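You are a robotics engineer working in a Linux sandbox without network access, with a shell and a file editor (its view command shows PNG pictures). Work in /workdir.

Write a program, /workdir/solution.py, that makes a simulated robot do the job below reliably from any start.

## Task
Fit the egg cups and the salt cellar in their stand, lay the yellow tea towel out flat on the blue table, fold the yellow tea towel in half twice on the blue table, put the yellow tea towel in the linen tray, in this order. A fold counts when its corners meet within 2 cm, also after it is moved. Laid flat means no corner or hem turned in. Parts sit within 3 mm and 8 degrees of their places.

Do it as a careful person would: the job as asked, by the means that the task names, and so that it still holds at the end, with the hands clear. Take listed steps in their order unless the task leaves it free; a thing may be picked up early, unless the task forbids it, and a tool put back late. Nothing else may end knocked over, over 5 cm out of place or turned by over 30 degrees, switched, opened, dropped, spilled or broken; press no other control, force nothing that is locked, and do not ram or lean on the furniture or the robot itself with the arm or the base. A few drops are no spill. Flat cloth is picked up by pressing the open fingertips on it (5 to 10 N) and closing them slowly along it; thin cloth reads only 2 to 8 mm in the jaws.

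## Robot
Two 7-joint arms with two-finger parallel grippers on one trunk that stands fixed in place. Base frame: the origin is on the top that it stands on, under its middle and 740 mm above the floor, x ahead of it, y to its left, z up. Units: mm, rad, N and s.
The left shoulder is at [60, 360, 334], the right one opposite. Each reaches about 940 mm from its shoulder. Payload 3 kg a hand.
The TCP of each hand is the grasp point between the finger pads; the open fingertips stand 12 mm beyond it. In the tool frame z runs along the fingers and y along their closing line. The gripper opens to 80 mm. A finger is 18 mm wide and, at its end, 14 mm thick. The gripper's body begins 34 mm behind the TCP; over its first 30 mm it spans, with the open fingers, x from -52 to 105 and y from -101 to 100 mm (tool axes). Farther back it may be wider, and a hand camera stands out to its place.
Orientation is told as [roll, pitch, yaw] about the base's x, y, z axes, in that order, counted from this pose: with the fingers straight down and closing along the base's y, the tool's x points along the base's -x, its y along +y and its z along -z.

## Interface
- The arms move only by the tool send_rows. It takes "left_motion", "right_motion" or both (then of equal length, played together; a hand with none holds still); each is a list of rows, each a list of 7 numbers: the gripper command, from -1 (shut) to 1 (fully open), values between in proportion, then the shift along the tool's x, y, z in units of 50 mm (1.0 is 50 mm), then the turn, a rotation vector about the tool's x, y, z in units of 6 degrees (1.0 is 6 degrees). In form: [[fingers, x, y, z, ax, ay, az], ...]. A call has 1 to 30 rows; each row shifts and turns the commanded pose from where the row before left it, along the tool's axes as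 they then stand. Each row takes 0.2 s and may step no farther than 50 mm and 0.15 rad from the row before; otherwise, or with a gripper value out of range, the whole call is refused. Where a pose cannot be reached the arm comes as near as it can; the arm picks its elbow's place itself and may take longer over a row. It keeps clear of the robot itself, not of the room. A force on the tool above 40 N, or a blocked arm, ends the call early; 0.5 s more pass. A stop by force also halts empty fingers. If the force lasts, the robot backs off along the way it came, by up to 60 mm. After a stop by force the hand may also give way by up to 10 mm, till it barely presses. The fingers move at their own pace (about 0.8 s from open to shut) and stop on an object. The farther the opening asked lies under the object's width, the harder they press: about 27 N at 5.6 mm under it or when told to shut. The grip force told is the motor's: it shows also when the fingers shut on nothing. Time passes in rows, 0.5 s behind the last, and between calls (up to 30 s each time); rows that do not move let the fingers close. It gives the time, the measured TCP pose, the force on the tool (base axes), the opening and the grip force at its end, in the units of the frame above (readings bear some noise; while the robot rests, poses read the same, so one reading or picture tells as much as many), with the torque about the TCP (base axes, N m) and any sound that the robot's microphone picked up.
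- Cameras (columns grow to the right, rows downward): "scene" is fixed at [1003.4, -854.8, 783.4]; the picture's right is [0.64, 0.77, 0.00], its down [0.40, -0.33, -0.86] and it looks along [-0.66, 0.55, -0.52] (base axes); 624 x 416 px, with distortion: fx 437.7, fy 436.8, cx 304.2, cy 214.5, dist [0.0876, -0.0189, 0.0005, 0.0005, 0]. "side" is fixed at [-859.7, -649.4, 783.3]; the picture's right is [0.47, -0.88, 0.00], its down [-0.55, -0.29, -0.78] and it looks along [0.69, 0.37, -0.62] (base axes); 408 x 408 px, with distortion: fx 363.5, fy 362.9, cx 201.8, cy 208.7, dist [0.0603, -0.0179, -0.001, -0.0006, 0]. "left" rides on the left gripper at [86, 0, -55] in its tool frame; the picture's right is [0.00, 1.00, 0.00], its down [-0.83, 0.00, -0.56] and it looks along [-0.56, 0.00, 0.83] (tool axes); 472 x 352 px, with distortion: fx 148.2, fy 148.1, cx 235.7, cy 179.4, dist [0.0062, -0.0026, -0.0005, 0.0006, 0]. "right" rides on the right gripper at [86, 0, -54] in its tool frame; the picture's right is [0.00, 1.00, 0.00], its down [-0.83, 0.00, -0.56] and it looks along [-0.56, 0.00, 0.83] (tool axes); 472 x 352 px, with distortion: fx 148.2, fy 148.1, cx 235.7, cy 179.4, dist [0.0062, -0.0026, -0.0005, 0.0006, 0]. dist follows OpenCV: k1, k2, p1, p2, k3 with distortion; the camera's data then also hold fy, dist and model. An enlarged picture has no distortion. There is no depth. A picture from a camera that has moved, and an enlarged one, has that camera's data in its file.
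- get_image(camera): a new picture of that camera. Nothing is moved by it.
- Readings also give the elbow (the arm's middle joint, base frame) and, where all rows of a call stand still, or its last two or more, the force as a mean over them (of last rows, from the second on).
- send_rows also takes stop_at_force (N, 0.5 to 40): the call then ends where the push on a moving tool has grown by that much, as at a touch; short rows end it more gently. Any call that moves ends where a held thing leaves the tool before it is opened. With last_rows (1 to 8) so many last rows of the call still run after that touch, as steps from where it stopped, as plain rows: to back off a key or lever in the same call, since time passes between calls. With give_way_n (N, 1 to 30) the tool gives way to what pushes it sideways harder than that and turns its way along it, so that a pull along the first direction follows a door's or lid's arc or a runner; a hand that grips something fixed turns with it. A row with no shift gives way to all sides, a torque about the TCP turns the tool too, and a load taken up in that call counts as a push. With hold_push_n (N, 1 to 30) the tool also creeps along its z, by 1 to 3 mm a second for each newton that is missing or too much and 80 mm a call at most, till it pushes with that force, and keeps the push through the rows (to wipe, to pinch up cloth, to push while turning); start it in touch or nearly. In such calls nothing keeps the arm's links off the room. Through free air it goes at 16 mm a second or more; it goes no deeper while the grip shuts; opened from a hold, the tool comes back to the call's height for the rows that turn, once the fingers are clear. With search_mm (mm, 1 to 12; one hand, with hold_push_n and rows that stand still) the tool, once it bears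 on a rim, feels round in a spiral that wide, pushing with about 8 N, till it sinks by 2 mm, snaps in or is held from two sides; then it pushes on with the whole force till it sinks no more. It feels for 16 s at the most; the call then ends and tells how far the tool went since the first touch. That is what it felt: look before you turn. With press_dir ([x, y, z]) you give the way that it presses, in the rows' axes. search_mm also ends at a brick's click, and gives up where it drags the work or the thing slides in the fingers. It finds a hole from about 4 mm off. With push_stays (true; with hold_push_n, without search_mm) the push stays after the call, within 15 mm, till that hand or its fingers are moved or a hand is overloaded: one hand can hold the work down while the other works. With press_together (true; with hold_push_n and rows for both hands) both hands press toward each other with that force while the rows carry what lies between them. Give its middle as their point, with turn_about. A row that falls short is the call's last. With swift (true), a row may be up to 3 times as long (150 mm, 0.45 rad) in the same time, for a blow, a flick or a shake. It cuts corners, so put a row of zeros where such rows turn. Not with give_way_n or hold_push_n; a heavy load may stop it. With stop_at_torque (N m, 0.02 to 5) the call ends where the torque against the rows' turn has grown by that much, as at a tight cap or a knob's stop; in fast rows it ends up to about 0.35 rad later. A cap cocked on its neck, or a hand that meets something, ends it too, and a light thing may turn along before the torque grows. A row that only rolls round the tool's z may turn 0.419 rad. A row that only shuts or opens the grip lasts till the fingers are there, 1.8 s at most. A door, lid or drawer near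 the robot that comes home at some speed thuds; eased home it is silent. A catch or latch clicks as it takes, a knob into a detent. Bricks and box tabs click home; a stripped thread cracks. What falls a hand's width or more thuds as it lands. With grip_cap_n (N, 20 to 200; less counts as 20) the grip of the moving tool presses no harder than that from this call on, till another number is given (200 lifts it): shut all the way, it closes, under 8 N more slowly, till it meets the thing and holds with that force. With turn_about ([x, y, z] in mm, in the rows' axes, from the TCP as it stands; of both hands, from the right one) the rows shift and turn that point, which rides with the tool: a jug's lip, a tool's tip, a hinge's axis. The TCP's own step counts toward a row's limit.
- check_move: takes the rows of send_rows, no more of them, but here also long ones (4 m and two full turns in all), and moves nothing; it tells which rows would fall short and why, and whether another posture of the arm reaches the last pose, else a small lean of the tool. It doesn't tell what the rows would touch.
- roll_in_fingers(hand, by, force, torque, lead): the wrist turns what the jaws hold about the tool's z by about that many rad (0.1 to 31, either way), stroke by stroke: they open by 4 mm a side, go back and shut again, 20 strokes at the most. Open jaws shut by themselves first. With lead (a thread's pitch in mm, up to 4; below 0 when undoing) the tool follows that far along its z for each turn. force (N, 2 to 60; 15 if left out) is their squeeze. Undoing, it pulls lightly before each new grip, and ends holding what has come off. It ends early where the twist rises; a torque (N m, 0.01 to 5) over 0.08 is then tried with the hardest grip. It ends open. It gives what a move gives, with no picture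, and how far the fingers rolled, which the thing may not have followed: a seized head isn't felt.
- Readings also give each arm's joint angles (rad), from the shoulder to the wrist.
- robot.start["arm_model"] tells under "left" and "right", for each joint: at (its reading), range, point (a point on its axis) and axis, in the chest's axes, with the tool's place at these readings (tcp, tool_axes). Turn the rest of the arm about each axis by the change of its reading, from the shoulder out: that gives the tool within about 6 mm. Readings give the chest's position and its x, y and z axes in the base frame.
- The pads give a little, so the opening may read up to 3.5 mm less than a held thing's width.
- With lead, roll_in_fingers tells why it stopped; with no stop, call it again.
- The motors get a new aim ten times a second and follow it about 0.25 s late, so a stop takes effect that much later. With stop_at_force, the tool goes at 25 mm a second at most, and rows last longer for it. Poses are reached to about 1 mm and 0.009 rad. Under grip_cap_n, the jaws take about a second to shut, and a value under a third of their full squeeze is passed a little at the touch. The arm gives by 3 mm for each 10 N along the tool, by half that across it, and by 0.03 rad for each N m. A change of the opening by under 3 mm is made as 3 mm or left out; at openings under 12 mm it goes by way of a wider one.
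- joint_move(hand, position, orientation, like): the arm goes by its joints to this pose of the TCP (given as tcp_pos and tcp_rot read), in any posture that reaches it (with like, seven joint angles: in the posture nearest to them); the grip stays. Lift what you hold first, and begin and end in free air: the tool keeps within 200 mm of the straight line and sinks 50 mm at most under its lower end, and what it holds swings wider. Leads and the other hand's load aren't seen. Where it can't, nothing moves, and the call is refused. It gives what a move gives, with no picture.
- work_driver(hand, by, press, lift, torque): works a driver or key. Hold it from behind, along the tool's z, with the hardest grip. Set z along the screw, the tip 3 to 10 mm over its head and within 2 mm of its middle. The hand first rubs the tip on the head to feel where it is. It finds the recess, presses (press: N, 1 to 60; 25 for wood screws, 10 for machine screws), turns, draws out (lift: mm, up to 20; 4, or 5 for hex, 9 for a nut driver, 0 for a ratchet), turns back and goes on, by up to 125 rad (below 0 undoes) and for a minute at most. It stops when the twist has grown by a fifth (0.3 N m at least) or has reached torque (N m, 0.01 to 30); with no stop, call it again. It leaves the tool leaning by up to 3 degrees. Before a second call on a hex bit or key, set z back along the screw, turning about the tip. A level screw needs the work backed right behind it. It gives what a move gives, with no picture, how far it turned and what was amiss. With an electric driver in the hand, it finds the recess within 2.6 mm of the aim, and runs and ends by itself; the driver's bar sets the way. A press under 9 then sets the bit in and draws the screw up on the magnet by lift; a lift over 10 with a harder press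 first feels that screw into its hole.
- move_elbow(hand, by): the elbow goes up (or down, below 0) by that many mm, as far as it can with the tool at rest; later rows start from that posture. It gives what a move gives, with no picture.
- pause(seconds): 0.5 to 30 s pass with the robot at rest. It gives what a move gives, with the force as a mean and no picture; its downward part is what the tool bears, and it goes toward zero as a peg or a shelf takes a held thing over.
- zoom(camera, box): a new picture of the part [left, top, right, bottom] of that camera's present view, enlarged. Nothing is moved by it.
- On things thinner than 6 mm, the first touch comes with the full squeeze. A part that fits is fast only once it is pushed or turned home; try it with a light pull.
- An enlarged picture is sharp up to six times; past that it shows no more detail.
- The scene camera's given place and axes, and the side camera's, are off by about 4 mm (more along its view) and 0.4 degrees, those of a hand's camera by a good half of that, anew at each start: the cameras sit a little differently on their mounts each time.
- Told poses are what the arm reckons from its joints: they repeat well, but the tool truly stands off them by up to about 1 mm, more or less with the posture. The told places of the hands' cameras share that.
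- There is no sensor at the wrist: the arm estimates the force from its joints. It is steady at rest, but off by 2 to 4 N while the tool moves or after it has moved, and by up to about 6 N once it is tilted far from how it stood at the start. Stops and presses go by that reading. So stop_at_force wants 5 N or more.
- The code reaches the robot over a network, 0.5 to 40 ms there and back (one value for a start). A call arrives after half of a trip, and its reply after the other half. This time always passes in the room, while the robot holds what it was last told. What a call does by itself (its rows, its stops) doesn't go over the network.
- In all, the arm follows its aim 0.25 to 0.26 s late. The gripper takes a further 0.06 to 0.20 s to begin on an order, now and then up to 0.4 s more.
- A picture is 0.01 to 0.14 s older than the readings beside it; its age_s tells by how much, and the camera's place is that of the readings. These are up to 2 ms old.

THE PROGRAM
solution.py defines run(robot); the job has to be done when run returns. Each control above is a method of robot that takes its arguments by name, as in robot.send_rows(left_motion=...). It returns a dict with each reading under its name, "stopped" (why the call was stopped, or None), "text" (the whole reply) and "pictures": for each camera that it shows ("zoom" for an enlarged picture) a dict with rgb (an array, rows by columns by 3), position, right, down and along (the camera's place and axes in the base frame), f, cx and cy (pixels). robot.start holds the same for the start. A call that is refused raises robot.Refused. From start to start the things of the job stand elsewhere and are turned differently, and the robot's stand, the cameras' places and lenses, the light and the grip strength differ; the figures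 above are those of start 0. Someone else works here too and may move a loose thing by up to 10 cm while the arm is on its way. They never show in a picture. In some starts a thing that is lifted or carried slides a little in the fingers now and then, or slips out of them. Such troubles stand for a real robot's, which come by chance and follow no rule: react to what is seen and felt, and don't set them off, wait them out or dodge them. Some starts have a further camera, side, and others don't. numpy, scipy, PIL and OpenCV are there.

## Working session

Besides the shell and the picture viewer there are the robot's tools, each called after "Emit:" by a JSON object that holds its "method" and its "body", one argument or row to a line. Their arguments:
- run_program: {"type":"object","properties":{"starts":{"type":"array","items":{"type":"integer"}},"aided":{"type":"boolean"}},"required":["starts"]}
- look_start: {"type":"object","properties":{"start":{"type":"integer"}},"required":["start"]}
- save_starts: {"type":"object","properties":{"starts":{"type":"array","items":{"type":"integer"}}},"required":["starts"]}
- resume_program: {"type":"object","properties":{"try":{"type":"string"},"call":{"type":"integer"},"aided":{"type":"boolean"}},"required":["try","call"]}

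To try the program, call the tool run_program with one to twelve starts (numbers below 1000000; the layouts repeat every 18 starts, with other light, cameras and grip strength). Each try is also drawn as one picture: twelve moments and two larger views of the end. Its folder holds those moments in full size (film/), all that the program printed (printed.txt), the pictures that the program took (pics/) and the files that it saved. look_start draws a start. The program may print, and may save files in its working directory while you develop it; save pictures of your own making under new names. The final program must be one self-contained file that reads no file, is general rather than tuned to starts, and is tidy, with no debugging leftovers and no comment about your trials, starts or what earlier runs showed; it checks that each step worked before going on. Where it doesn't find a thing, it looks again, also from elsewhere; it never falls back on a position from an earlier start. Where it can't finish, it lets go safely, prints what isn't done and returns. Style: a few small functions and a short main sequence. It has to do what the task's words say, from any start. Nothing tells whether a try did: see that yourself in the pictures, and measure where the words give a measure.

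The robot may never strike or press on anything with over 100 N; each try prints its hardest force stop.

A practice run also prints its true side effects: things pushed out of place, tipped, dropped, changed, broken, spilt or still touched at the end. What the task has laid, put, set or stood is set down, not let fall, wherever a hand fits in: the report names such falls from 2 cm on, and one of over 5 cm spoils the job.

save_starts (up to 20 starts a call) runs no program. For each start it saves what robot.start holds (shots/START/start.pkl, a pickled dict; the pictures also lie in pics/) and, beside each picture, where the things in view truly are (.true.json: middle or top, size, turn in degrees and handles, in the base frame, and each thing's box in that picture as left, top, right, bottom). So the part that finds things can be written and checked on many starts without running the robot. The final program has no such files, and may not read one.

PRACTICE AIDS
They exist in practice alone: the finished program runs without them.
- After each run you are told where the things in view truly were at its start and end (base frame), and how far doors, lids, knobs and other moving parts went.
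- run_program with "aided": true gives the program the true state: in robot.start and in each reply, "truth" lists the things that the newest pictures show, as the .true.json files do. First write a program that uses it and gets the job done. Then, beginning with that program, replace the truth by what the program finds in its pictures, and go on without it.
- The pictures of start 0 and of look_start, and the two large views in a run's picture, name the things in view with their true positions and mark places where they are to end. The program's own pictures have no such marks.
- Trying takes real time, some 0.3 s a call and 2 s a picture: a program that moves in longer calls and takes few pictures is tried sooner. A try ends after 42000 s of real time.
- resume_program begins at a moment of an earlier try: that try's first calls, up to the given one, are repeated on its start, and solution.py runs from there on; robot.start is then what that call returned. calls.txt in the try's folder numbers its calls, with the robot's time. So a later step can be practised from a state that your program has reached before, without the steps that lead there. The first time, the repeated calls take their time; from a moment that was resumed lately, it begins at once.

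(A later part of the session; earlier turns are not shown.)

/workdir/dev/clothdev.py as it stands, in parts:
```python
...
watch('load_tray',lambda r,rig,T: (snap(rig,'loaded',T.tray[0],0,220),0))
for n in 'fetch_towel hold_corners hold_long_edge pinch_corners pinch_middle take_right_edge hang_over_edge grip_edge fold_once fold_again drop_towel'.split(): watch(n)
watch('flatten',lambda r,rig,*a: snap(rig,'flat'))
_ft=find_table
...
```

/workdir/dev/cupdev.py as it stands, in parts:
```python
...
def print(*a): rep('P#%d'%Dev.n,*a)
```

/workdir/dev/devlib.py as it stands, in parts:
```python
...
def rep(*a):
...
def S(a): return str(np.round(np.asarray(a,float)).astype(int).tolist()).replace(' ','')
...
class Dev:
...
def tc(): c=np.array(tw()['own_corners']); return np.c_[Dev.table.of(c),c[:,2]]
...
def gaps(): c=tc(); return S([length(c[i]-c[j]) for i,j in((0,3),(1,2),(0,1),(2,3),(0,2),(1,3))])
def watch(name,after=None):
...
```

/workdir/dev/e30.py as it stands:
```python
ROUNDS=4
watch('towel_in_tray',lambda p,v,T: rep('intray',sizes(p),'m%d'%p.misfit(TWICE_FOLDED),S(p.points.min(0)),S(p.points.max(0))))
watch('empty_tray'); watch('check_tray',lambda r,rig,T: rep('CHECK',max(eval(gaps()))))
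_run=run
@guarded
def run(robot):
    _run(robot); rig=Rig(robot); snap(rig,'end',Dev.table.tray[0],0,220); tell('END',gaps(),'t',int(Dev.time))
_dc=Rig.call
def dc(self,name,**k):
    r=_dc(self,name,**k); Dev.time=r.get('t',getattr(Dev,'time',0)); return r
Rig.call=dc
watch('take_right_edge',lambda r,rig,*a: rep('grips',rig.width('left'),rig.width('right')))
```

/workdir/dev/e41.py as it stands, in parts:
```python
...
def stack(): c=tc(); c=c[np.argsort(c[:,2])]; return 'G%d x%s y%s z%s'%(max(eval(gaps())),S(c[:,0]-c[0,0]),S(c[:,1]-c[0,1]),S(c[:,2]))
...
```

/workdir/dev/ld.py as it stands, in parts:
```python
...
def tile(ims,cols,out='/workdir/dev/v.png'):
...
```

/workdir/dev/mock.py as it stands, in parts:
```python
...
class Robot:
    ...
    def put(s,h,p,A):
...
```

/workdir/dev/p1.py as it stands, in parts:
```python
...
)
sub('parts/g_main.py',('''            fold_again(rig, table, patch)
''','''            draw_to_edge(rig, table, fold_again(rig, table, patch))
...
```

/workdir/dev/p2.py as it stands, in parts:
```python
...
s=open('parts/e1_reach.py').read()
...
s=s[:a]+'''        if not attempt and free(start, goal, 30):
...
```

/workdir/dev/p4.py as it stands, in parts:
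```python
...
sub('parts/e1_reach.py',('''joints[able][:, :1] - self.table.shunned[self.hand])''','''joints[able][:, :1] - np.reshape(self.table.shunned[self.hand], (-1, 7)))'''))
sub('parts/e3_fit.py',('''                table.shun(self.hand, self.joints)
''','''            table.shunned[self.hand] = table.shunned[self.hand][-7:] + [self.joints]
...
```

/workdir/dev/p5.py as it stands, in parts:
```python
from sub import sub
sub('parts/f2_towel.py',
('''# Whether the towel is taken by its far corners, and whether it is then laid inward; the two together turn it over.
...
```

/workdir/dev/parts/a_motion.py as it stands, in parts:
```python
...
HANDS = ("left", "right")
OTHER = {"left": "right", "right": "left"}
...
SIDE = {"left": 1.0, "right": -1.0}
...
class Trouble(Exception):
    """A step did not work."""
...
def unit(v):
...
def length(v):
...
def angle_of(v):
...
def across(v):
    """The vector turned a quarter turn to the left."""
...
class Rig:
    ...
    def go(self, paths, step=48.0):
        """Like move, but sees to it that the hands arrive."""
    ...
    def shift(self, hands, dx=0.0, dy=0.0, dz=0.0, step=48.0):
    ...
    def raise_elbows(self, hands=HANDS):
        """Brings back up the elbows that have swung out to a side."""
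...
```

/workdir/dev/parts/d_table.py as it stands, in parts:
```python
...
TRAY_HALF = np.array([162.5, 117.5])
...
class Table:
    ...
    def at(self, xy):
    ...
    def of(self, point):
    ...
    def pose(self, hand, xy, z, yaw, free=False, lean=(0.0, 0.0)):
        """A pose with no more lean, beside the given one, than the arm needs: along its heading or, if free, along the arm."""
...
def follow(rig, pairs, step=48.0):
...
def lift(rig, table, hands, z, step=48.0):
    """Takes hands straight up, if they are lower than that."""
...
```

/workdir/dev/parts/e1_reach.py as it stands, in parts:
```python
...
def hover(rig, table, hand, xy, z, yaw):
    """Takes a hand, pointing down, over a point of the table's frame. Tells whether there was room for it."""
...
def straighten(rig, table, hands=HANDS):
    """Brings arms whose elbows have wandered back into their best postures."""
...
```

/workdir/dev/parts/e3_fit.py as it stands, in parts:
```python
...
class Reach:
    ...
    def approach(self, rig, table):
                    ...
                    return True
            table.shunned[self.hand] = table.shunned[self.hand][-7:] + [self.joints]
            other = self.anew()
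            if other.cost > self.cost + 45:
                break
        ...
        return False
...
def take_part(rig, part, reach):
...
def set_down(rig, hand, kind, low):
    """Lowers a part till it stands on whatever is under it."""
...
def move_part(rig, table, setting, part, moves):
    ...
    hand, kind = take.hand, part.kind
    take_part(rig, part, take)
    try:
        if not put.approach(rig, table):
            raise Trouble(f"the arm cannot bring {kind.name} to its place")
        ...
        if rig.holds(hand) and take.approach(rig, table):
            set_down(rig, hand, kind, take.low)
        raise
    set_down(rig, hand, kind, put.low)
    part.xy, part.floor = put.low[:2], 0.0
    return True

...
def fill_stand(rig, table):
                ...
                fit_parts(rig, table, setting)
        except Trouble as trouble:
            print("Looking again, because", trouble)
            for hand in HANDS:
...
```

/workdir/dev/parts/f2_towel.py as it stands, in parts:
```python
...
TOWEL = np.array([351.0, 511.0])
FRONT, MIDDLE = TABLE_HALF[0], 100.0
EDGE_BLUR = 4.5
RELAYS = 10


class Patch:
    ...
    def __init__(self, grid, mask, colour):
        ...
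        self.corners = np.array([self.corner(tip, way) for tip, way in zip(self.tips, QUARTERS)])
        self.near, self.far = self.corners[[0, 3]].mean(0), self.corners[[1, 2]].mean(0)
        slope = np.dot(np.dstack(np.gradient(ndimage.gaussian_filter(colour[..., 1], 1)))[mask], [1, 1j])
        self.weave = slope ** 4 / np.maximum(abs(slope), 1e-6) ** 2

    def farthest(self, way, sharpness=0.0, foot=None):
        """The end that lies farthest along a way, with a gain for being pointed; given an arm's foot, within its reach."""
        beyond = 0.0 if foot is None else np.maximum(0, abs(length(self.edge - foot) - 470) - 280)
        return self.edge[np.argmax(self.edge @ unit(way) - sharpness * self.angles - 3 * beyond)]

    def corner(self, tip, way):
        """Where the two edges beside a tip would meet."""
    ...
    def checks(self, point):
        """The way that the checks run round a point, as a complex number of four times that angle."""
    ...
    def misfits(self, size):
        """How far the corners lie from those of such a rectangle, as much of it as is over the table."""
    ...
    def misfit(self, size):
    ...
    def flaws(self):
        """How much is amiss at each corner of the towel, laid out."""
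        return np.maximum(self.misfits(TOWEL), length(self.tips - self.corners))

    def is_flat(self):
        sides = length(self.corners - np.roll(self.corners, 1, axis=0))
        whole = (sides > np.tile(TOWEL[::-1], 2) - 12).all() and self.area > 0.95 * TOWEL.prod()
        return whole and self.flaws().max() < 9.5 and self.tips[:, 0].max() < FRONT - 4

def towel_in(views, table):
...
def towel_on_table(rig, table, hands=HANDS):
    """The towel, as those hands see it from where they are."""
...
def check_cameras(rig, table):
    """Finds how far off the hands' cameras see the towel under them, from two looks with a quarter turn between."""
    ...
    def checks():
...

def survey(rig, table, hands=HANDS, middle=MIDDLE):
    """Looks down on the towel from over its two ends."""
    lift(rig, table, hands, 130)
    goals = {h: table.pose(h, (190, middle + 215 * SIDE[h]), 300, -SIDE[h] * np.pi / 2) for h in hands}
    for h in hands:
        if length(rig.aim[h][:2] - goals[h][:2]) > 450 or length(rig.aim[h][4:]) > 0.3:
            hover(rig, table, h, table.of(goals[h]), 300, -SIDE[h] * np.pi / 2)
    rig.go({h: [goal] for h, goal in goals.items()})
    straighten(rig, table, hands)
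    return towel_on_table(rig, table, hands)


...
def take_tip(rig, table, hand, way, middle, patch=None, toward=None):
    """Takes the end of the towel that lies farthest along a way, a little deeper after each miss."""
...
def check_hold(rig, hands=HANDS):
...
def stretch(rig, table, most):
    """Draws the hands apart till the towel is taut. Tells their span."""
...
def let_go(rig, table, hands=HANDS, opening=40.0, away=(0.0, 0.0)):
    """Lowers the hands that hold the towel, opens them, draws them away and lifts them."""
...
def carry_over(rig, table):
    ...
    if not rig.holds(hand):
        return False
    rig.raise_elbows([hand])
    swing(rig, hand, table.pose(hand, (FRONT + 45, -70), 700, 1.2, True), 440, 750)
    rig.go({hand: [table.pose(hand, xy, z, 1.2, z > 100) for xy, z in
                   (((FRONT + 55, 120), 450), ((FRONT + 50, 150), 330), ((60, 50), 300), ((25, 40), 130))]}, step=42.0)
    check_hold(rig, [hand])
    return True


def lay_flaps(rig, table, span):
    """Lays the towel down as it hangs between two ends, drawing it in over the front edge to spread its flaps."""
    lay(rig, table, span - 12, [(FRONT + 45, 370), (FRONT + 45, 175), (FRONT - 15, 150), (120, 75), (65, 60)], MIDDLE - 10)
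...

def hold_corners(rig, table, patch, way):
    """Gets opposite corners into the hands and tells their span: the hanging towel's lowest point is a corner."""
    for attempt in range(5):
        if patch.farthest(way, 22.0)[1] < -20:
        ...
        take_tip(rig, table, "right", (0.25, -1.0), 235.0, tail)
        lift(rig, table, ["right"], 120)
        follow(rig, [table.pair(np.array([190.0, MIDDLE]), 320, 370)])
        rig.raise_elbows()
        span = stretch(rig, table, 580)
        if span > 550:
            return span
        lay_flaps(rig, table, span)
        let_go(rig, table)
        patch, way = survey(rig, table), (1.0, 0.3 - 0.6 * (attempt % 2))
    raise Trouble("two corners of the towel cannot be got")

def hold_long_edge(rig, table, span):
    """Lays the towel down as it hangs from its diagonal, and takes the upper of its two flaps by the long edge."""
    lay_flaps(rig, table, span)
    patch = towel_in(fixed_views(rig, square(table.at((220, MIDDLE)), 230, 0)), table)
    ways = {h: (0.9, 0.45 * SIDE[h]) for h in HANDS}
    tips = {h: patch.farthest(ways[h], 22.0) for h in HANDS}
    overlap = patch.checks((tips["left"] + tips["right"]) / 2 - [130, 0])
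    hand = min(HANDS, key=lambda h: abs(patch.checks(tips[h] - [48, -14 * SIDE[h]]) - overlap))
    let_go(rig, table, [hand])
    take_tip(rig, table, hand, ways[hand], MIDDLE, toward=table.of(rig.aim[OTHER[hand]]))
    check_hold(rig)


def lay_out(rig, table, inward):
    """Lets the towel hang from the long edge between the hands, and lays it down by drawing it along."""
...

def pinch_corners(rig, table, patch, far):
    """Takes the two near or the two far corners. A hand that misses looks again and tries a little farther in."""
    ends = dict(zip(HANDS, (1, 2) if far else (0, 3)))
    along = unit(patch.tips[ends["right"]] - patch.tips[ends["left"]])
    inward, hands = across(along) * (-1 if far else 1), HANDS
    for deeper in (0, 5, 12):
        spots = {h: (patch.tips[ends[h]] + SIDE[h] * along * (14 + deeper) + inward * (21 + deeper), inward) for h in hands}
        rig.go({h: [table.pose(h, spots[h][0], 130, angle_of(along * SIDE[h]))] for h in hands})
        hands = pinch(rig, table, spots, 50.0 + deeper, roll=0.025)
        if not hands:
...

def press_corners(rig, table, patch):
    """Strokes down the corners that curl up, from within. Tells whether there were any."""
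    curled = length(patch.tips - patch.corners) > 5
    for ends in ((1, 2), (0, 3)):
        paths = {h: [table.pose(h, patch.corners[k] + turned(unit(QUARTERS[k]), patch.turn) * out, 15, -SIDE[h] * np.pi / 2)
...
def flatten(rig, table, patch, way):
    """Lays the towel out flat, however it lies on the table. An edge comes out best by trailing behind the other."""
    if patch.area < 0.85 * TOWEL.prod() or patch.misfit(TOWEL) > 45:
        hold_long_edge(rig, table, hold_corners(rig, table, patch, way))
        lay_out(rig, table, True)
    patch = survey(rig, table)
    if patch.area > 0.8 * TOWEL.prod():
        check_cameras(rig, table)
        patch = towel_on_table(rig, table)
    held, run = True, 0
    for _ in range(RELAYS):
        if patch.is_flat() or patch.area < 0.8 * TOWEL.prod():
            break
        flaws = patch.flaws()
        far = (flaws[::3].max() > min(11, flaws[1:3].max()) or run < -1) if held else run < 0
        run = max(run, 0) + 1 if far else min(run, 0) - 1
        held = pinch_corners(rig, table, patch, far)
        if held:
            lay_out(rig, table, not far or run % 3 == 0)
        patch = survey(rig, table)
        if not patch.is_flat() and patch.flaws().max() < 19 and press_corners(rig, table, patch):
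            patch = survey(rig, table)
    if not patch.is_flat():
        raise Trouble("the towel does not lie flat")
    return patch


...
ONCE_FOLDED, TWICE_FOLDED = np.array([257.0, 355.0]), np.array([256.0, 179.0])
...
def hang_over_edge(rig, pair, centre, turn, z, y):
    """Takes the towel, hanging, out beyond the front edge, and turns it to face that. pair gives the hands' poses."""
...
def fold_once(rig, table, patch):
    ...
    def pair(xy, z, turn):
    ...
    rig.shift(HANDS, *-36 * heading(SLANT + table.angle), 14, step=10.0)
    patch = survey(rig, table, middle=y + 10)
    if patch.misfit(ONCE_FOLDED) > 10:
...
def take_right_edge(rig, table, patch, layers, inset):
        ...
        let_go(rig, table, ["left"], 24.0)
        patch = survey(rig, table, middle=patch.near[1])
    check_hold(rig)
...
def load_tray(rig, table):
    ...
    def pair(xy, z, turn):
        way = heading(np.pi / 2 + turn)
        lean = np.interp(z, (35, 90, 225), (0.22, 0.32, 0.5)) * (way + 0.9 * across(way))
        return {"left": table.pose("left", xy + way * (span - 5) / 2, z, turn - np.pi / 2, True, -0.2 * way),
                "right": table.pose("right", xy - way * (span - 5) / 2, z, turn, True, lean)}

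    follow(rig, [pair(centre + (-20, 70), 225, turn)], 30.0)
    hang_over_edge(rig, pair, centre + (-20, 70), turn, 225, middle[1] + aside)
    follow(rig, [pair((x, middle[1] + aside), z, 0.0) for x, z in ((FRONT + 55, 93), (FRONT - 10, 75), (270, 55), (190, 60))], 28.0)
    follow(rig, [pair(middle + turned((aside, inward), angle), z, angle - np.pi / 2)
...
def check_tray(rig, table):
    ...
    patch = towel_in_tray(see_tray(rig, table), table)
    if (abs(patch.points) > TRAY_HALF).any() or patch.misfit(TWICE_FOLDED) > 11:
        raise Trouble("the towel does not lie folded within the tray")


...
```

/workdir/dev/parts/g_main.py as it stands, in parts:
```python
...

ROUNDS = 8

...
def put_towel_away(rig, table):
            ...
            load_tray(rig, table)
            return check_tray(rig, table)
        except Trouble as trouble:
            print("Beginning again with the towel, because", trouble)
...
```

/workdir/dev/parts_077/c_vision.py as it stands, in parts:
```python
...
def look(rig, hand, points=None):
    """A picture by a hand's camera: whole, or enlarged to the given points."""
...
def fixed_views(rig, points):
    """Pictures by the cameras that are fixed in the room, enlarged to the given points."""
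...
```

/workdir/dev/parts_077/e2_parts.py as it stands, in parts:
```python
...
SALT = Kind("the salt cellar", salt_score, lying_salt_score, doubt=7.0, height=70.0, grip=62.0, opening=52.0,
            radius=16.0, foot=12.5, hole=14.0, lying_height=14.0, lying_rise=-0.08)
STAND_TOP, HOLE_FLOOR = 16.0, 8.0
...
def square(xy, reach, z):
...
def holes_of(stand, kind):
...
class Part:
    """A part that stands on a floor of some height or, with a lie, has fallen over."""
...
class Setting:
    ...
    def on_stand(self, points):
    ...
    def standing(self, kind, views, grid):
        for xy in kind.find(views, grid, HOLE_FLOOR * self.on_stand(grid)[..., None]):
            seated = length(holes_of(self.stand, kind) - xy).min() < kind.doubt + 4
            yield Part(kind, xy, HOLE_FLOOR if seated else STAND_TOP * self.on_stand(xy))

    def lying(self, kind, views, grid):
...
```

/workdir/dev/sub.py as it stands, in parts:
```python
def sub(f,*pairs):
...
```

```bash
cd /workdir/dev; cat e50.py | head -40; cat var.txt; sed -n 1,45p parts/e2_parts.py; sed -n 230,246p parts/e2_parts.py; cat lg.sh; ./lg.sh 079 201 398 428 | cut -c1-260
```

```text
def ident():
    C=tc(); return C[ORDER]
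def show(n,C,hang=False,turned_=True):
    M=C.mean(0); D=C-M
    if hang: rep(n,'len',S(-D[:,1]),'wid',S(-D[:,2]),'out',S(D[:,0]),'z%d'%M[2])
    else: rep(n,'G%d'%max(eval(gaps())),'len',S(-D[:,1] if turned_ else D[:,0]),'wid',S(D[:,0] if turned_ else D[:,1]),'z',S(C[:,2]),'at',S(M[:2]))
watch('take_right_edge',lambda r,rig,*a: rep('grips',rig.width('left'),rig.width('right')))
def load2(rig,table,dy=0.,lw=(0.22,0.32,0.5),la=(0.2,0.29,0.45),top=225,slack=5,inset=22.,ll=-0.2,ys=(0,.4,1),prof=None,fin=None):
    take_right_edge(rig, table, twice_folded(rig, table), 3, inset)
    (centre, span, turn), (middle, angle) = hold(rig, table), table.tray
    aside = 114 - span / 2
    def pair(xy, z, turn):
        way = heading(np.pi / 2 + turn); f=lambda v: np.interp(z,(35,90,top),v)
        return {"left": table.pose("left", xy + way * (span - slack) / 2, z, turn - np.pi / 2, True, ll * way),
                "right": table.pose("right", xy - way * (span - slack) / 2, z, turn+dy*f(ys), True, f(lw)*way+f(la)*across(way))}
    follow(rig, [pair(centre + (-20, 70), top, turn)], 30.0)
    hang_over_edge(rig, pair, centre + (-20, 70), turn, top, middle[1] + aside); show('HG',ident(),True)
    follow(rig, [pair((x, middle[1] + aside), z, 0.0) for x, z in prof or ((FRONT + 55, 93), (FRONT - 10, 75), (270, 55), (190, 60))], 28.0); show('DG',ident())
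    follow(rig, [pair(middle + turned((aside, inward), angle), z, angle - np.pi / 2)
                 for inward, z in fin or ((-145, 75), (-80, 85), (10, 70), (49, 48), (62, 34))], 20.0)
    check_hold(rig)
    rig.jaws({"left": [30.0], "right": [56.0]})
    rig.rise(HANDS, 36)
    rig.shift(HANDS, *70 * table.axes[0], 80)
@guarded
def run(robot):
    global ORDER
    V=variant(); rig,T=resumed(robot); ORDER={193:[2,1,0,3]}.get(START) or list(np.argsort(tc()[:,2])); show('DR',ident(),turned_=False)
    load2(rig,T,**V); show('LD',ident()); rest(rig,T,'right'); see_tray(rig,T); c=tc().mean(0); look(rig,'left',square(T.at(c[:2]+[-35,35]),75,10))


# ---------------------------------------------------------------- seeing the cups and the salt cellar

def probe(view, grid, floor, offsets):
    """The colours at points set off from a grid: away from the camera, to its left and up. Also, where all are seen."""
    away = unit(grid - view.position[:2])[..., None, :]
    offsets = np.asarray(offsets, float)
    points = grid[..., None, :] + away * offsets[:, :1] + across(away) * offsets[:, 1:2]
    colour, seen = view.sample(lifted(points, floor + offsets[:, 2]))
    return colour, seen.all(-1)


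def rings(radii, z, angles):
    return np.vstack([lifted(radius * heading(angles), z) for radius in radii])


def evenly(scores):
    """The mean of scores, less something for their being uneven."""
    return np.maximum(0, scores.mean(-1) - scores.std(-1) / 2)


def cup_score(view, grid, floor):
    """How much each point looks like the place of an egg cup: a white rim that is darker within."""
    colour, seen = probe(view, grid, floor, rings((17.5, 21.5, 26), 52, np.arange(12) * np.pi / 6))
    inner, rim, outer = np.split(colour, 3, axis=-2)
    paler = np.tanh(np.minimum(rim[..., 0] - inner[..., 0], length((rim - outer)[..., :2])) / 0.2)
    return np.where(seen, evenly(paler) * (abs(rim[..., 1:].mean(-2)).max(-1) < 0.4), np.nan)


def salt_score(view, grid, floor):
    """How much each point looks like the place of the salt cellar: a barrel, bluer than the table, under a metal cap."""
    barrel = [(-14, 0, 33), (-13, 0, 43), (-12, 0, 51), (-10, 7, 48), (-10, -7, 48), (-11, 8, 38), (-11, -8, 38)]
    beside = [(0, v, z) for v in (-19, 19) for z in (22, 32, 42)]
    foot_and_cap = [(-19, 0, 0), (-16, 9, 0), (-16, -9, 0), (-11, 0, 62), (-9, 6, 61), (-9, -6, 61)]
    colour, seen = probe(view, grid, floor, barrel + beside + foot_and_cap)
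    around = colour[..., 7:, 1].reshape(*seen.shape, 4, 3).mean(-1).min(-1, keepdims=True)
    around = np.minimum(around, np.percentile(view.colour[..., 1], 20) + 0.1 + 0.3 * (floor > 0))
    return np.where(seen, np.tanh((around - colour[..., :7, 1]).mean(-1) / 0.3), np.nan)


def flanks(outline, out):
    """Points that far outside a part's outline: along it from its foot, to the side, and toward the camera."""
    return np.array([(z, side * (radius + out), 0.0) for z, radius in outline for side in (-1, 1)])

            yield Part(kind, xy, HOLE_FLOOR if seated else STAND_TOP * self.on_stand(xy))

    def lying(self, kind, views, grid):
        return [Part(kind, lie[:2], lie=lie) for lie in kind.find_lying(views, grid, STAND_TOP * self.on_stand(grid))]

    def others(self, part=None):
        return [p for p in self.seated + self.fallen + self.loose if p is not part]

    def things(self, but=None):
        return [p.balls() for p in self.others(but)]

    def hole_for(self, part):
        """The free hole that is nearest to a part on the stand, else to the right arm's foot; or None."""
        free = [hole for hole in holes_of(self.stand, part.kind) if all(length(hole - p.xy) > 38 for p in self.others(part))]
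        return nearest(np.array(free), part.xy if part.floor else SHOULDER["right"][:2]) if free else None


#!/bin/bash
# lg.sh run start from to [keep-q]
awk -v a="#$3" -v b="#$(($4+1))" '$1==a{p=1} $1==b{p=0} p' ../runs/$1_start$2/log.txt | grep -v '^   C\|^>> travel\|^corners\|^\[\[' | sed -E "s/send_rows t [0-9.]* //; s/joint_mov t [0-9.]*/J/; s/ e\[[^]]*\]//g; $([ -z "$5" ] && echo 's/ q\[[^]]*\]//g;') s/([0-9]{2})\.[0-9]([] ])/\1\2/g" | cut -c1-${6:-200}
#398 J l [190 214 300 -90 0.1 -0.0] F[0,2,-3] w23.8/0.1 
#399 s66_fold_once_l
#400 s67_fold_once_r
REP sv#400 A0.50 [362,257,364,228] m5
REP FOLD1 [7,12]
>> fold_again
>> take_right_edge
>> take_right_edge
#401 J r [89 -315 539 133 -22 18] F[2,-1,0] w23.4/0.1 
#402 J r [-70 -604 448 185 -18 7.5] F[4,0,1] w23.4/0.1 
#403 J r [-29 -850 459 -120 -0.1 0.2] F[2,0,0] w23.4/0.1 
#404 l [172 -183 200 0.2 0.1 0.0] F[-1,1,-3] w23.8/0.0 
>> pinch
#405 l [171 -182 100 6.5 -0.2 0.1] F[-2,0,-2] w41.6/0.2 
#406 move_elbo t 675 l [172 -182 100 6.5 -0.2 0.1] F[-2,0,-2] w41.6/0.1 
#407 l [172 -182 42 6.5 -0.8 5.0] F[-1,2,-2] w41.6/0.1 
#408 l [172 -182 17 6.6 -0.9 4.9] F[0,1,0] w41.6/0.0 
#409 l [172 -182 16 6.7 -0.7 4.9] F[0,0,0] w41.6/0.1 
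#410 l [172 -182 15 6.7 -0.7 4.9] F[-1,1,2] w41.6/0.0 
#411 l [172 -182 15 6.5 -0.6 4.7] F[-2,2,5] w41.3/0.1 
#412 l [170 -161 16 6.9 -0.5 5.2] F[-1,-2,3] w7.3/8.7 
#413 l [169 -161 17 6.9 -0.6 5.2] F[0,0,0] w6.3/5.4 
#414 l [169 -161 16 6.9 -0.6 5.2] F[0,-1,-3] w11.2/0.1 
#415 l [169 -161 17 6.9 -0.6 5.2] F[0,-1,-2] w4.2/8.2 
#416 l [169 -160 16 6.9 -0.6 5.2] F[0,0,-2] w8.4/0.0 
#417 l [169 -160 16 6.9 -0.6 5.2] F[0,0,-2] w0.0/2.7 
#418 l [169 -160 33 6.9 -0.6 5.2] F[0,-1,-2] w0.0/2.8 
REP ptak lX
#419 l [169 -160 33 6.9 -0.6 5.2] F[-1,-1,-2] w24.1/0.0 
#420 l [169 -160 130 6.8 0.1 0.2] F[2,1,-3] w24.1/0.1 
>> survey
#421 l [184 108 256 -64 0.1 0.0] F[-2,0,-4] w24.1/0.0 r [125 -410 345 28 0.2 -3.5] F[3,-1,1] w23.4/0.0  ('right hand out of reach, approached as far as the arm can', 'row 20 (row 20: joint 2, 7 at its
#422 l [184 107 256 -65 -0.4 0.1] F[-1,1,-4] w24.1/0.0 r [125 -409 345 28 0.2 -3.5] F[4,-1,1] w23.4/0.1  ('right hand out of reach, approached as far as the arm can', 'row 1 (row 1: joint 2, 7 at its 
#423 l [185 114 259 -66 -0.3 0.0] F[-2,-1,-4] w24.1/0.0 r [125 -408 345 28 0.2 -3.5] F[4,0,1] w23.4/0.1  ('right hand out of reach, approached as far as the arm can', 'row 1 (row 1: joint 2, 7 at its 
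#424 l [185 121 262 -68 -0.2 0.0] F[-1,0,-4] w24.1/0.0 r [124 -406 346 29 0.7 -3.5] F[2,-1,0] w23.4/0.1  ('right hand out of reach, approached as far as the arm can', 'row 1 (row 1: joint 2, 7 at its 
#425 l [186 128 265 -70 0.1 0.1] F[-1,-1,-3] w24.1/0.1 r [123 -405 346 30 0.7 -3.5] F[2,-1,0] w23.4/0.1  ('right hand out of reach, approached as far as the arm can', 'row 1 (row 1: joint 2, 7 at its 
REP F2 G360 x[0,1,-43,-42] y[0,-6,352,346] z[-6,-3,1,11]
REP P#425 Beginning again with the towel, because a hand cannot get to its place
>> drop_towel
#426 r [123 -405 346 30 0.7 -3.5] F[2,-1,0] w39.5/0.0 
#427 r [123 -405 346 30 0.7 -3.5] F[2,-1,0] w39.5/0.1 
#428 l [186 127 265 -70 0.1 0.1] F[-1,-1,-3] w39.9/0.1 
```

```bash
cd /workdir/dev; sed -n 46,197p parts/e2_parts.py
```

```text
def hoop(z, radius):
    """Such points round the side of a part that faces the camera."""
    return np.insert(radius * heading(np.pi / 2 + np.linspace(-0.9, 0.9, 5)), 0, z, axis=1)


def contrast(first, second, enough):
    return np.tanh(length((first - second)[..., :2] * [0.5, 1.0]) / enough)


def warmer(first, second):
    return np.tanh((first - second)[..., 1] / 0.35)


def lying_cup_score(colours):
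    """How much the colours at such points look like an egg cup: a white bowl with a blue band, and a foot."""
    outline = ((3, 15.5), (25, 16), (31, 19), (37, 20.5))
    inner = colours(flanks(outline, -4))
    edges = contrast(inner, colours(flanks(outline, 4)), 0.25) * (abs(inner[..., 1]) < 0.5)
    return evenly(edges) * np.maximum(0, warmer(colours(hoop(37, 20.5)), colours(hoop(44.5, 22))).mean(-1))


def lying_salt_score(colours):
    """How much the colours at such points look like the salt cellar: a blue barrel that ends in a grey dome."""
    outline = ((4, 12.5), (18, 14), (32, 14.5), (52, 11.5))
    inner = colours(flanks(outline, -3.5))
    barrel = evenly(warmer(colours(flanks(outline, 3.5)), inner)) * (inner[..., 1].mean(-1) < -0.35)
    foot = warmer(*[colours([(z, 0, -12), (z, 0, 12)]).max(-2) for z in (-3, 3)])
    neck = warmer(colours(hoop(61, 11)), colours(hoop(53, 11.5))).mean(-1)
    dome = contrast(*[colours(lifted(radius * heading(np.linspace(-1.2, 1.2, 7)) + [59, 0])) for radius in (8, 14)], 0.15)
    return barrel * 0.2 * (1 + foot + neck + 2 * evenly(dome))


def axis_of(lie):
    """The axis of a part that lies. A lie is its middle, the heading from its foot to its top, and the rise of that."""
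    return lifted(heading(lie[..., 3]) * np.cos(lie[..., 4:]), np.sin(lie[..., 4]))


@dataclasses.dataclass(eq=False)
class Kind:
    """A kind of part: how it is told and how surely, where it is gripped, its radii, and how it comes to lie."""
    name: str
    score: object
    lying_score: object
    doubt: float
    height: float
    grip: float
    opening: float
    radius: float
    foot: float
    hole: float
    lying_height: float
    lying_rise: float

    def find(self, views, grid, floor):
        """The points of a grid where such a part stands in all the views that show them; the plainest first."""
        maps = np.array([self.score(view, grid, floor) for view in views])
        found = []
        for view, scores in zip(views, np.nan_to_num(maps)):
            while scores.max() > 0.45:
                near = length(grid - grid.reshape(-1, 2)[scores.argmax()])
                weights = np.maximum(0, scores - 0.85 * scores.max()) * (near < 15)
                xy = (grid * weights[..., None]).sum((0, 1)) / weights.sum()
                support = np.nanmean([scores.max(), *maps[:, near < 12].max(-1)])
                if support > 0.45:
                    found.append((support - length(xy - view.position[:2]) / 3000, xy))
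                scores[near < 46] = 0
        return [xy for _, xy in sorted(found, key=lambda sighting: -sighting[0])]

    def rate(self, view, lies):
        """How much a view shows such a part in these lies; NaN where it cannot tell."""
        axis = axis_of(lies)
        side = unit(np.cross(axis, lies[..., :3] - view.position))
        frame = np.stack([axis, side, np.cross(axis, side)], -2)

        def colours(points):
            colour, seen = view.sample(lies[..., None, :3] + (np.array(points) - [self.height / 2, 0, 0]) @ frame)
            return np.where(seen[..., None], colour, np.nan)

        return self.lying_score(colours)

    def find_lying(self, views, grid, floor):
        """The lies in which such a part shows at points of a grid; the plainest first."""
        middles = lifted(grid, floor + self.lying_height)
        busy = ndimage.morphological_gradient(top_view(views, middles)[0][..., 1], 9) > 0.3
        lies = np.stack([lifted(lifted(middles, turn), self.lying_rise) for turn in YAWS], -2)
        maps = np.zeros((len(views), *lies.shape[:-1]))
        maps[:, busy] = [self.rate(view, lies[busy]) for view in views] if busy.any() else 0
        scores = ndimage.maximum_filter(np.nan_to_num(maps), (1, 3, 3, 1)).sum(0) / np.maximum(np.isfinite(maps).sum(0), 2)
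        found = []
        while scores.max() > (0.22 if self is CUP else 0.3):
            found.append(lies.reshape(-1, 5)[scores.argmax()])
            scores[length(grid - found[-1][:2]) < 36] = 0
        return found

    def fit_lying(self, views, guess):
        """The lie, near a guess or its reverse, that fits the views best, and how plainly it shows in them."""
        lies = guess + np.outer((0, np.pi), (0, 0, 0, 1, 0))
        for spread in (1.0, 0.6, 0.4, 0.25, 0.15, 0.08):
            lies = RANDOM.choice(lies, 8000) + RANDOM.normal(size=(8000, 5)) * spread * [10, 10, 6, 0.3, 0.3]
            scores = np.nan_to_num([self.rate(view, lies) for view in views]).mean(0)
            lies = lies[np.argsort(-scores)[:50]]
        return np.median(lies[np.cos(lies[:, 3] - lies[0, 3]) > 0], axis=0), scores.max()


CUP = Kind("an egg cup", cup_score, lying_cup_score, doubt=4.5, height=52.0, grip=45.0, opening=66.0,
           radius=24.0, foot=16.0, hole=17.5, lying_height=19.0, lying_rise=0.12)
SALT = Kind("the salt cellar", salt_score, lying_salt_score, doubt=7.0, height=70.0, grip=62.0, opening=52.0,
            radius=16.0, foot=12.5, hole=14.0, lying_height=14.0, lying_rise=-0.08)
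STAND_TOP, HOLE_FLOOR = 16.0, 8.0
OUTLOOKS = [("right", 0.0), ("right", -0.9), ("right", 1.2), ("left", 0.0), ("left", -1.1), ("right", 0.5), ("right", -0.45)]


def round_edge(view, guess, reach, z, radius, spread, weights=None):
    """The middle of a round edge, told from its side toward the camera: by any change, or by these weights of colour."""
    grid = lattice(guess - reach, guess + reach, reach / 24)
    colour, _ = probe(view, grid, z, rings((radius - 0.5, radius + 0.5), 0, np.pi + np.linspace(-spread, spread, 25)))
    change = np.subtract(*np.split(colour, 2, axis=-2))
    scores = np.tanh((length(change[..., :2]) if weights is None else change @ weights) / 0.15).mean(-1)
    return grid.reshape(-1, 2)[ndimage.gaussian_filter(scores, 1).argmax()]


def square(xy, reach, z):
    return lifted(xy + QUARTERS * reach, z)


def holes_of(stand, kind):
    centre, angle = stand
    return centre + turned(QUARTERS * 40 if kind is CUP else np.zeros((1, 2)), angle)


def nearest(points, xy):
    return points[np.argmin(length(points - xy))]


class Part:
    """A part that stands on a floor of some height or, with a lie, has fallen over."""

    def __init__(self, kind, xy, floor=0.0, lie=None):
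        self.kind, self.xy, self.floor, self.lie = kind, xy, floor, lie

    def along(self, z):
        """The point of its axis that far from its foot."""
        if self.lie is None:
            return lifted(self.xy, self.floor + z)
        return self.lie[:3] + (z - self.kind.height / 2) * axis_of(self.lie)

    def balls(self):
        radius = self.kind.radius
        return np.array([(*self.along(z), radius) for z in (radius, self.kind.height + 3 - radius)])
```

```bash
cd /workdir/dev; rm -rf parts_085; cp -r parts parts_085; cat > ed86.py <<'EOF'
from sub import sub
sub('parts/e2_parts.py',
("""            seated = length(holes_of(self.stand, kind) - xy).min() < kind.doubt + 4
            yield Part(kind, xy, HOLE_FLOOR if seated else STAND_TOP * self.on_stand(xy))
""","""            in_hole = length(holes_of(self.stand, kind) - xy).min() < kind.doubt + 4
            yield Part(kind, xy, HOLE_FLOOR + 3 * (kind is SALT) if in_hole else STAND_TOP * self.on_stand(xy))
"""))
sub('parts/e3_fit.py',
("""            table.shunned[self.hand] = table.shunned[self.hand][-7:] + [self.joints]
            other = self.anew()
""","""            self.shun(table)
            other = self.anew()
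"""),
("""        return False


def backed(low):""","""        return False

    def shun(self, table):
        table.shunned[self.hand] = table.shunned[self.hand][-7:] + [self.joints]


def backed(low):"""),
("""    take_part(rig, part, take)
    try:
        if not put""","""    try:
        take_part(rig, part, take)
        if not put"""),
("""            set_down(rig, hand, kind, take.low)
        raise
""","""            set_down(rig, hand, kind, take.low)
        take.shun(table)
        put.shun(table)
        raise
"""))
sub('parts/f2_towel.py',
("""RELAYS = 10
""","""RELAYS = 12
NEAR_CORNER, FAR_CORNER = {"left": 0, "right": 3}, {"left": 1, "right": 2}
"""),
("""        self.near, self.far = self.corners[[0, 3]].mean(0), self.corners[[1, 2]].mean(0)
""","""        self.near, self.far = self.corners[[0, 3]].mean(0), self.corners[[1, 2]].mean(0)
        self.curls, self.sides = length(self.tips - self.corners), length(self.corners - np.roll(self.corners, 1, axis=0))
"""),
("""        beyond = 0.0 if foot is None else np.maximum(0, abs(length(self.edge - foot) - 470) - 280)
""","""        beyond = 0.0 if foot is None else np.maximum(10 * (self.edge[:, 0] > FRONT - 8), abs(length(self.edge - foot) - 470) - 280)
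"""),
("""        return np.maximum(self.misfits(TOWEL), length(self.tips - self.corners))

    def is_flat(self):
        sides = length(self.corners - np.roll(self.corners, 1, axis=0))
        whole = (sides > np.tile(TOWEL[::-1], 2) - 12).all() and self.area > 0.95 * TOWEL.prod()
""","""        return np.maximum(self.misfits(TOWEL), self.curls + 2)

    def is_gathered(self):
        return self.misfit(TOWEL) > 26 or self.sides[::2].mean() < TOWEL[1] - 22

    def is_flat(self):
        whole = (self.sides > np.tile(TOWEL[::-1], 2) - 12).all() and self.area > 0.95 * TOWEL.prod()
"""),
('''def survey(rig, table, hands=HANDS, middle=MIDDLE):
    """Looks down on the towel from over its two ends."""
    lift(rig, table, hands, 130)
    goals = {h: table.pose(h, (190, middle + 215 * SIDE[h]), 300, -SIDE[h] * np.pi / 2) for h in hands}
    for h in hands:
        if length(rig.aim[h][:2] - goals[h][:2]) > 450 or length(rig.aim[h][4:]) > 0.3:
            hover(rig, table, h, table.of(goals[h]), 300, -SIDE[h] * np.pi / 2)
    rig.go({h: [goal] for h, goal in goals.items()})
    straighten(rig, table, hands)
    return towel_on_table(rig, table, hands)
''','''def survey(rig, table, hands=HANDS, middle=MIDDLE, spread=215.0):
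    """Looks down on the towel from over its two ends."""
    lift(rig, table, hands, 130)
    goals = {h: [table.pose(h, (190, middle + spread * SIDE[h]), 300, -SIDE[h] * np.pi / 2)] for h in hands}
    away = [h for h in hands if length((rig.aim[h] - goals[h][0])[:2]) > 450 or length(rig.aim[h][4:]) > 0.3]
    if 0 < len(away) < len(hands):
        rig.go({OTHER[away[0]]: goals[OTHER[away[0]]]})
    for h in away:
        hover(rig, table, h, table.of(goals[h][0]), 300, -SIDE[h] * np.pi / 2)
    rig.go(goals)
    straighten(rig, table, hands)
    return towel_on_table(rig, table, hands)


def survey_laid(rig, table):
    """Looks down on the towel; when it first lies spread out, the hands' cameras are checked on it."""
    patch = survey(rig, table)
    if patch.area < 0.8 * TOWEL.prod() or all(error.any() for error in rig.camera_error.values()):
        return patch
    check_cameras(rig, table)
    return towel_on_table(rig, table)
'''),
('''def lay_flaps(rig, table, span):
''','''def stretch_diagonal(rig, table, slack_span):
    """Lifts the towel by the two ends that the hands hold, and tells how far apart these are."""
    lift(rig, table, HANDS, 120)
    follow(rig, [table.pair(np.array([190.0, MIDDLE]), slack_span, 370)])
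    rig.raise_elbows()
    return stretch(rig, table, 580)


def lay_flaps(rig, table, span):
'''),
('''def hold_corners(rig, table, patch, way):
    """Gets opposite corners into the hands and tells their span: the hanging towel's lowest point is a corner."""
''','''def hold_corners(rig, table, patch, way):
    """Gets opposite corners into the hands and lays the towel down from them. Hanging, its lowest point is a corner."""
'''),
("""        lift(rig, table, ["right"], 120)
        follow(rig, [table.pair(np.array([190.0, MIDDLE]), 320, 370)])
        rig.raise_elbows()
        span = stretch(rig, table, 580)
        if span > 550:
            return span
        lay_flaps(rig, table, span)
        let_go(rig, table)
""","""        span = stretch_diagonal(rig, table, 320)
        lay_flaps(rig, table, span)
        if span > 550:
            return
        let_go(rig, table)
"""),
('''def hold_long_edge(rig, table, span):
    """Lays the towel down as it hangs from its diagonal, and takes the upper of its two flaps by the long edge."""
    lay_flaps(rig, table, span)
    patch = towel_in(fixed_views(rig, square(table.at((220, MIDDLE)), 230, 0)), table)
    ways = {h: (0.9, 0.45 * SIDE[h]) for h in HANDS}
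    tips = {h: patch.farthest(ways[h], 22.0) for h in HANDS}
    overlap = patch.checks((tips["left"] + tips["right"]) / 2 - [130, 0])
    hand = min(HANDS, key=lambda h: abs(patch.checks(tips[h] - [48, -14 * SIDE[h]]) - overlap))
    let_go(rig, table, [hand])
    take_tip(rig, table, hand, ways[hand], MIDDLE, toward=table.of(rig.aim[OTHER[hand]]))
    check_hold(rig)
''','''def upper_flap(rig, table):
    """The hand on whose side the upper of the two flaps lies: its checks run on where the two overlap."""
    patch = towel_in(fixed_views(rig, square(table.at((220, MIDDLE)), 230, 0)), table)
    tips = {h: patch.farthest(FLAP_WAYS[h], 22.0) for h in HANDS}
    overlap = patch.checks((tips["left"] + tips["right"]) / 2 - [130, 0])
    return min(HANDS, key=lambda h: abs(patch.checks(tips[h] - [48, -14 * SIDE[h]]) - overlap))


def lay_out_by_flap(rig, table, hand):
    """One hand gives up its end of the diagonal for the flap on its side. The two then hold a long edge."""
    let_go(rig, table, [hand])
    take_tip(rig, table, hand, FLAP_WAYS[hand], MIDDLE, toward=table.of(rig.aim[OTHER[hand]]))
    check_hold(rig)
    lay_out(rig, table, True)
'''),
("""FAR_CORNER = {"left": 0, "right": 3}, {"left": 1, "right": 2}
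""","""FAR_CORNER = {"left": 0, "right": 3}, {"left": 1, "right": 2}
FLAP_WAYS = {"left": (0.9, 0.45), "right": (0.9, -0.45)}
"""),
('''def pinch_corners(rig, table, patch, far):
    """Takes the two near or the two far corners. A hand that misses looks again and tries a little farther in."""
    ends = dict(zip(HANDS, (1, 2) if far else (0, 3)))
    along = unit(patch.tips[ends["right"]] - patch.tips[ends["left"]])
    inward, hands = across(along) * (-1 if far else 1), HANDS
    for deeper in (0, 5, 12):
        spots = {h: (patch.tips[ends[h]] + SIDE[h] * along * (14 + deeper) + inward * (21 + deeper), inward) for h in hands}
        rig.go({h: [table.pose(h, spots[h][0], 130, angle_of(along * SIDE[h]))] for h in hands})
''','''def pinch_corners(rig, table, patch, ends, depths=(0, 5, 12)):
    """Takes a corner by its long hem with each of these hands. One that misses looks again and tries farther in."""
    along = {h: unit(patch.tips[3 - k] - patch.tips[k]) for h, k in ends.items()}
    inward, hands = {h: across(along[h]) * (-1) ** k for h, k in ends.items()}, list(ends)
    for deeper in depths:
        spots = {h: (patch.tips[ends[h]] + along[h] * (14 + deeper) + inward[h] * (21 + deeper), inward[h]) for h in hands}
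        rig.go({h: [table.pose(h, spots[h][0], 130, angle_of(along[h]))] for h in hands})
'''),
('''def press_corners(rig, table, patch):
    """Strokes down the corners that curl up, from within. Tells whether there were any."""
    curled = length(patch.tips - patch.corners) > 5
''','''def relay_by_diagonal(rig, table, patch, sound):
    """Hangs the towel from the far corner on its sound side and from the opposite one, so that the others fall open."""
    other = OTHER[sound]
    if pinch_corners(rig, table, patch, {sound: FAR_CORNER[sound]}):
        rig.shift([sound], *np.array([-45.0, -55 * SIDE[sound]]) @ table.axes, 30)
        if pinch_corners(rig, table, patch, {other: NEAR_CORNER[other]}, (7, 9, 14)):
            lay_flaps(rig, table, stretch_diagonal(rig, table, 470))
            lay_out_by_flap(rig, table, other)


def press_corners(rig, table, patch):
    """Strokes down the corners that curl up, from within. Tells whether there were any."""
    curled = patch.curls > 5
'''),
('''    if patch.area < 0.85 * TOWEL.prod() or patch.misfit(TOWEL) > 45:
        hold_long_edge(rig, table, hold_corners(rig, table, patch, way))
        lay_out(rig, table, True)
    patch = survey(rig, table)
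    if patch.area > 0.8 * TOWEL.prod():
        check_cameras(rig, table)
        patch = towel_on_table(rig, table)
    held, run = True, 0
    for _ in range(RELAYS):
        if patch.is_flat() or patch.area < 0.8 * TOWEL.prod():
            break
        flaws = patch.flaws()
        far = (flaws[::3].max() > min(11, flaws[1:3].max()) or run < -1) if held else run < 0
        run = max(run, 0) + 1 if far else min(run, 0) - 1
        held = pinch_corners(rig, table, patch, far)
        if held:
            lay_out(rig, table, not far or run % 3 == 0)
        patch = survey(rig, table)
        if not patch.is_flat() and patch.flaws().max() < 19 and press_corners(rig, table, patch):
            patch = survey(rig, table)
    if not patch.is_flat():
        raise Trouble("the towel does not lie flat")
    return patch
''','''    fresh, held, run, plain = None, True, 0, 0
    if patch.area < 0.85 * TOWEL.prod() or patch.misfit(TOWEL) > 45:
        hold_corners(rig, table, patch, way)
        fresh = upper_flap(rig, table)
        lay_out_by_flap(rig, table, fresh)
    for _ in range(RELAYS):
        patch = survey_laid(rig, table)
        if not patch.is_flat() and patch.flaws().max() < 21 and press_corners(rig, table, patch):
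            patch = survey(rig, table)
        if patch.is_flat():
            return patch
        if patch.area < 0.7 * TOWEL.prod():
            break
        flaws = patch.flaws()
        if patch.is_gathered() or plain > 2:
            sound = min(HANDS, key=lambda h: patch.curls[FAR_CORNER[h]] - 10 * (h == fresh))
            relay_by_diagonal(rig, table, patch, sound)
            fresh, held, run, plain = OTHER[sound], True, 0, 0
        else:
            far = (flaws[::3].max() > min(11, flaws[1:3].max()) or run < -1) if held else run < 0
            fresh, run, plain = None, max(run, 0) + 1 if far else min(run, 0) - 1, plain + 1
            held = pinch_corners(rig, table, patch, FAR_CORNER if far else NEAR_CORNER)
            if held:
                lay_out(rig, table, not far or run % 3 == 0)
    raise Trouble("the towel does not lie flat")
'''),
("patch = survey(rig, table, middle=y + 10)","patch = survey(rig, table, middle=y + 10, spread=165.0)"),
("patch = survey(rig, table, middle=patch.near[1])","patch = survey(rig, table, middle=patch.near[1], spread=165.0)"),
('''        lean = np.interp(z, (35, 90, 225), (0.22, 0.32, 0.5)) * (way + 0.9 * across(way))
        return {"left": table.pose("left", xy + way * (span - 5) / 2, z, turn - np.pi / 2, True, -0.2 * way),
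                "right": table.pose("right", xy - way * (span - 5) / 2, z, turn, True, lean)}

    follow(rig, [pair(centre + (-20, 70), 225, turn)], 30.0)
    hang_over_edge(rig, pair, centre + (-20, 70), turn, 225, middle[1] + aside)
''','''        twist, lean = [np.interp(z, (35, 90, 190), values) for values in ((0.0, 0.3, 0.75), (0.22, 0.25, 0.25))]
        return {"left": table.pose("left", xy + way * span / 2, z, turn - np.pi / 2, True, -0.2 * way),
                "right": table.pose("right", xy - way * span / 2, z, turn - twist, True, lean * way + 0.2 * across(way))}

    follow(rig, [pair(centre + (-20, 70), 190, turn)], 30.0)
    hang_over_edge(rig, pair, centre + (-20, 70), turn, 190, middle[1] + aside)
'''),
('''    if (abs(patch.points) > TRAY_HALF).any() or patch.misfit(TWICE_FOLDED) > 11:
        raise Trouble("the towel does not lie folded within the tray")
''','''    if (abs(patch.points) > TRAY_HALF + 3).any():
        raise Trouble("the towel does not lie within the tray")
    return patch


def check_folds(patch):
    """A layer that has slid shows as a step at the corner where all of them end, or as too wide a towel."""
    if patch.misfit(TWICE_FOLDED) > 11 or patch.curls[NEAR_CORNER["right"]] > 10 or patch.points[:, 1].min() < -103:
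        raise Trouble("the folds have not held")
'''))
sub('parts/g_main.py',
("ROUNDS = 8","ROUNDS = 14"),
("""            return check_tray(rig, table)
        except Trouble as trouble:""","""            return check_folds(check_tray(rig, table))
        except (Trouble, ValueError, IndexError) as trouble:"""))
sub('parts/e3_fit.py',("        except Trouble as trouble:\n            print(\"Looking","        except (Trouble, ValueError, IndexError) as trouble:\n            print(\"Looking"))
sub('clothdev.py',("hold_corners hold_long_edge pinch_corners","hold_corners upper_flap lay_out_by_flap pinch_corners"),
("watch('flatten'","_rd=relay_by_diagonal\ndef relay_by_diagonal(rig,T,p,s): rep('DIAG',s[0]); return _rd(rig,T,p,s)\nwatch('relay_by_diagonal')\nwatch('flatten'"))
sub('e30.py',("'m%d'%p.misfit(TWICE_FOLDED),","'m%d'%p.misfit(TWICE_FOLDED),'curl'+S(p.curls),"),
("watch('check_tray',lambda r,rig,T: rep('CHECK',max(eval(gaps()))))","def _ck(r,rig,T):\n    rep('CHECK',stack()); c=tc().mean(0); old=Dev.tag; Dev.tag='loose'; look(rig,'left',square(T.at(c[:2]+[-35,35]),75,10)); Dev.tag=old\nwatch('check_tray',_ck)"))
EOF
python3 ed86.py && ./build.sh cupdev.py clothdev.py m1.py && cat m1.py | head -50; for s in 8 0 3; do timeout 500 python3 mock.py $s 1 2>&1 | tail -8 | cut -c1-250; done
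```

```text
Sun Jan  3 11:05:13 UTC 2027
def see_tray(rig,T): hover(rig,T,'left',np.maximum(T.tray[0],(120,0)),350,-np.pi/2)
def P(c,s,a=0):
    g=lattice((-160,-330),(374,560),2.); return Patch(g,inside(g,np.array(c),a,np.array(s)/2)>0,np.zeros(g.shape[:2]+(3,)))
@guarded
def run(robot):
    global towel_on_table
    rig=Rig(robot); T=find_table(rig); T.stand=true_stand(); home=np.r_[T.tray]; rep(S(home*[1,1,57.3])); rest(rig,T,'left')
    slide_tray(rig,T,TRAY_ASIDE); towel_on_table=lambda *a: P((190,100),(350,505)); p=survey(rig,T)
    if VAR:
        globals()["towel_in"]=lambda *a: p; globals()["stretch"]=lambda rig,T,m: m
        rest(rig,T,'left'); fetch_towel(rig,T); survey(rig,T); hold_long_edge(rig,T,hold_corners(rig,T,p,(1,.25))); lay_out(rig,T,True); survey(rig,T)
        pinch_corners(rig,T,p,True); lay_out(rig,T,False); pinch_corners(rig,T,survey(rig,T),False); lay_out(rig,T,True); survey(rig,T)
    check_cameras(rig,T); p.tips=p.tips+9; press_corners(rig,T,p); p.tips=p.tips-9; survey(rig,T)
    y=max(T.of(holes_of(T.stand,CUP))[:,1].max()+292,-10); rep('y',y); T.obstacles=np.vstack([T.obstacles]+[Part(CUP,h,8.).balls() for h in holes_of(T.stand,CUP)])
    towel_on_table=lambda *a: P((255,y+15),(256,355),.11); p=fold_once(rig,T,p)
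    towel_on_table=lambda *a: P((243,y+103),(256,180),.11); p=fold_again(rig,T,p); draw_to_edge(rig,T,p); towel_on_table=lambda *a: P((280,y+105),(256,180),.13)
    load_tray(rig,T); slide_tray(rig,T,(160.,280.,home[2]),home); rest(rig,T,'left')
tray #166 [103,309,-8]
t 208.3
tray #169 [44,366,-6]
t 208.2
tray #168 [49,377,-6]
t 208.2
```

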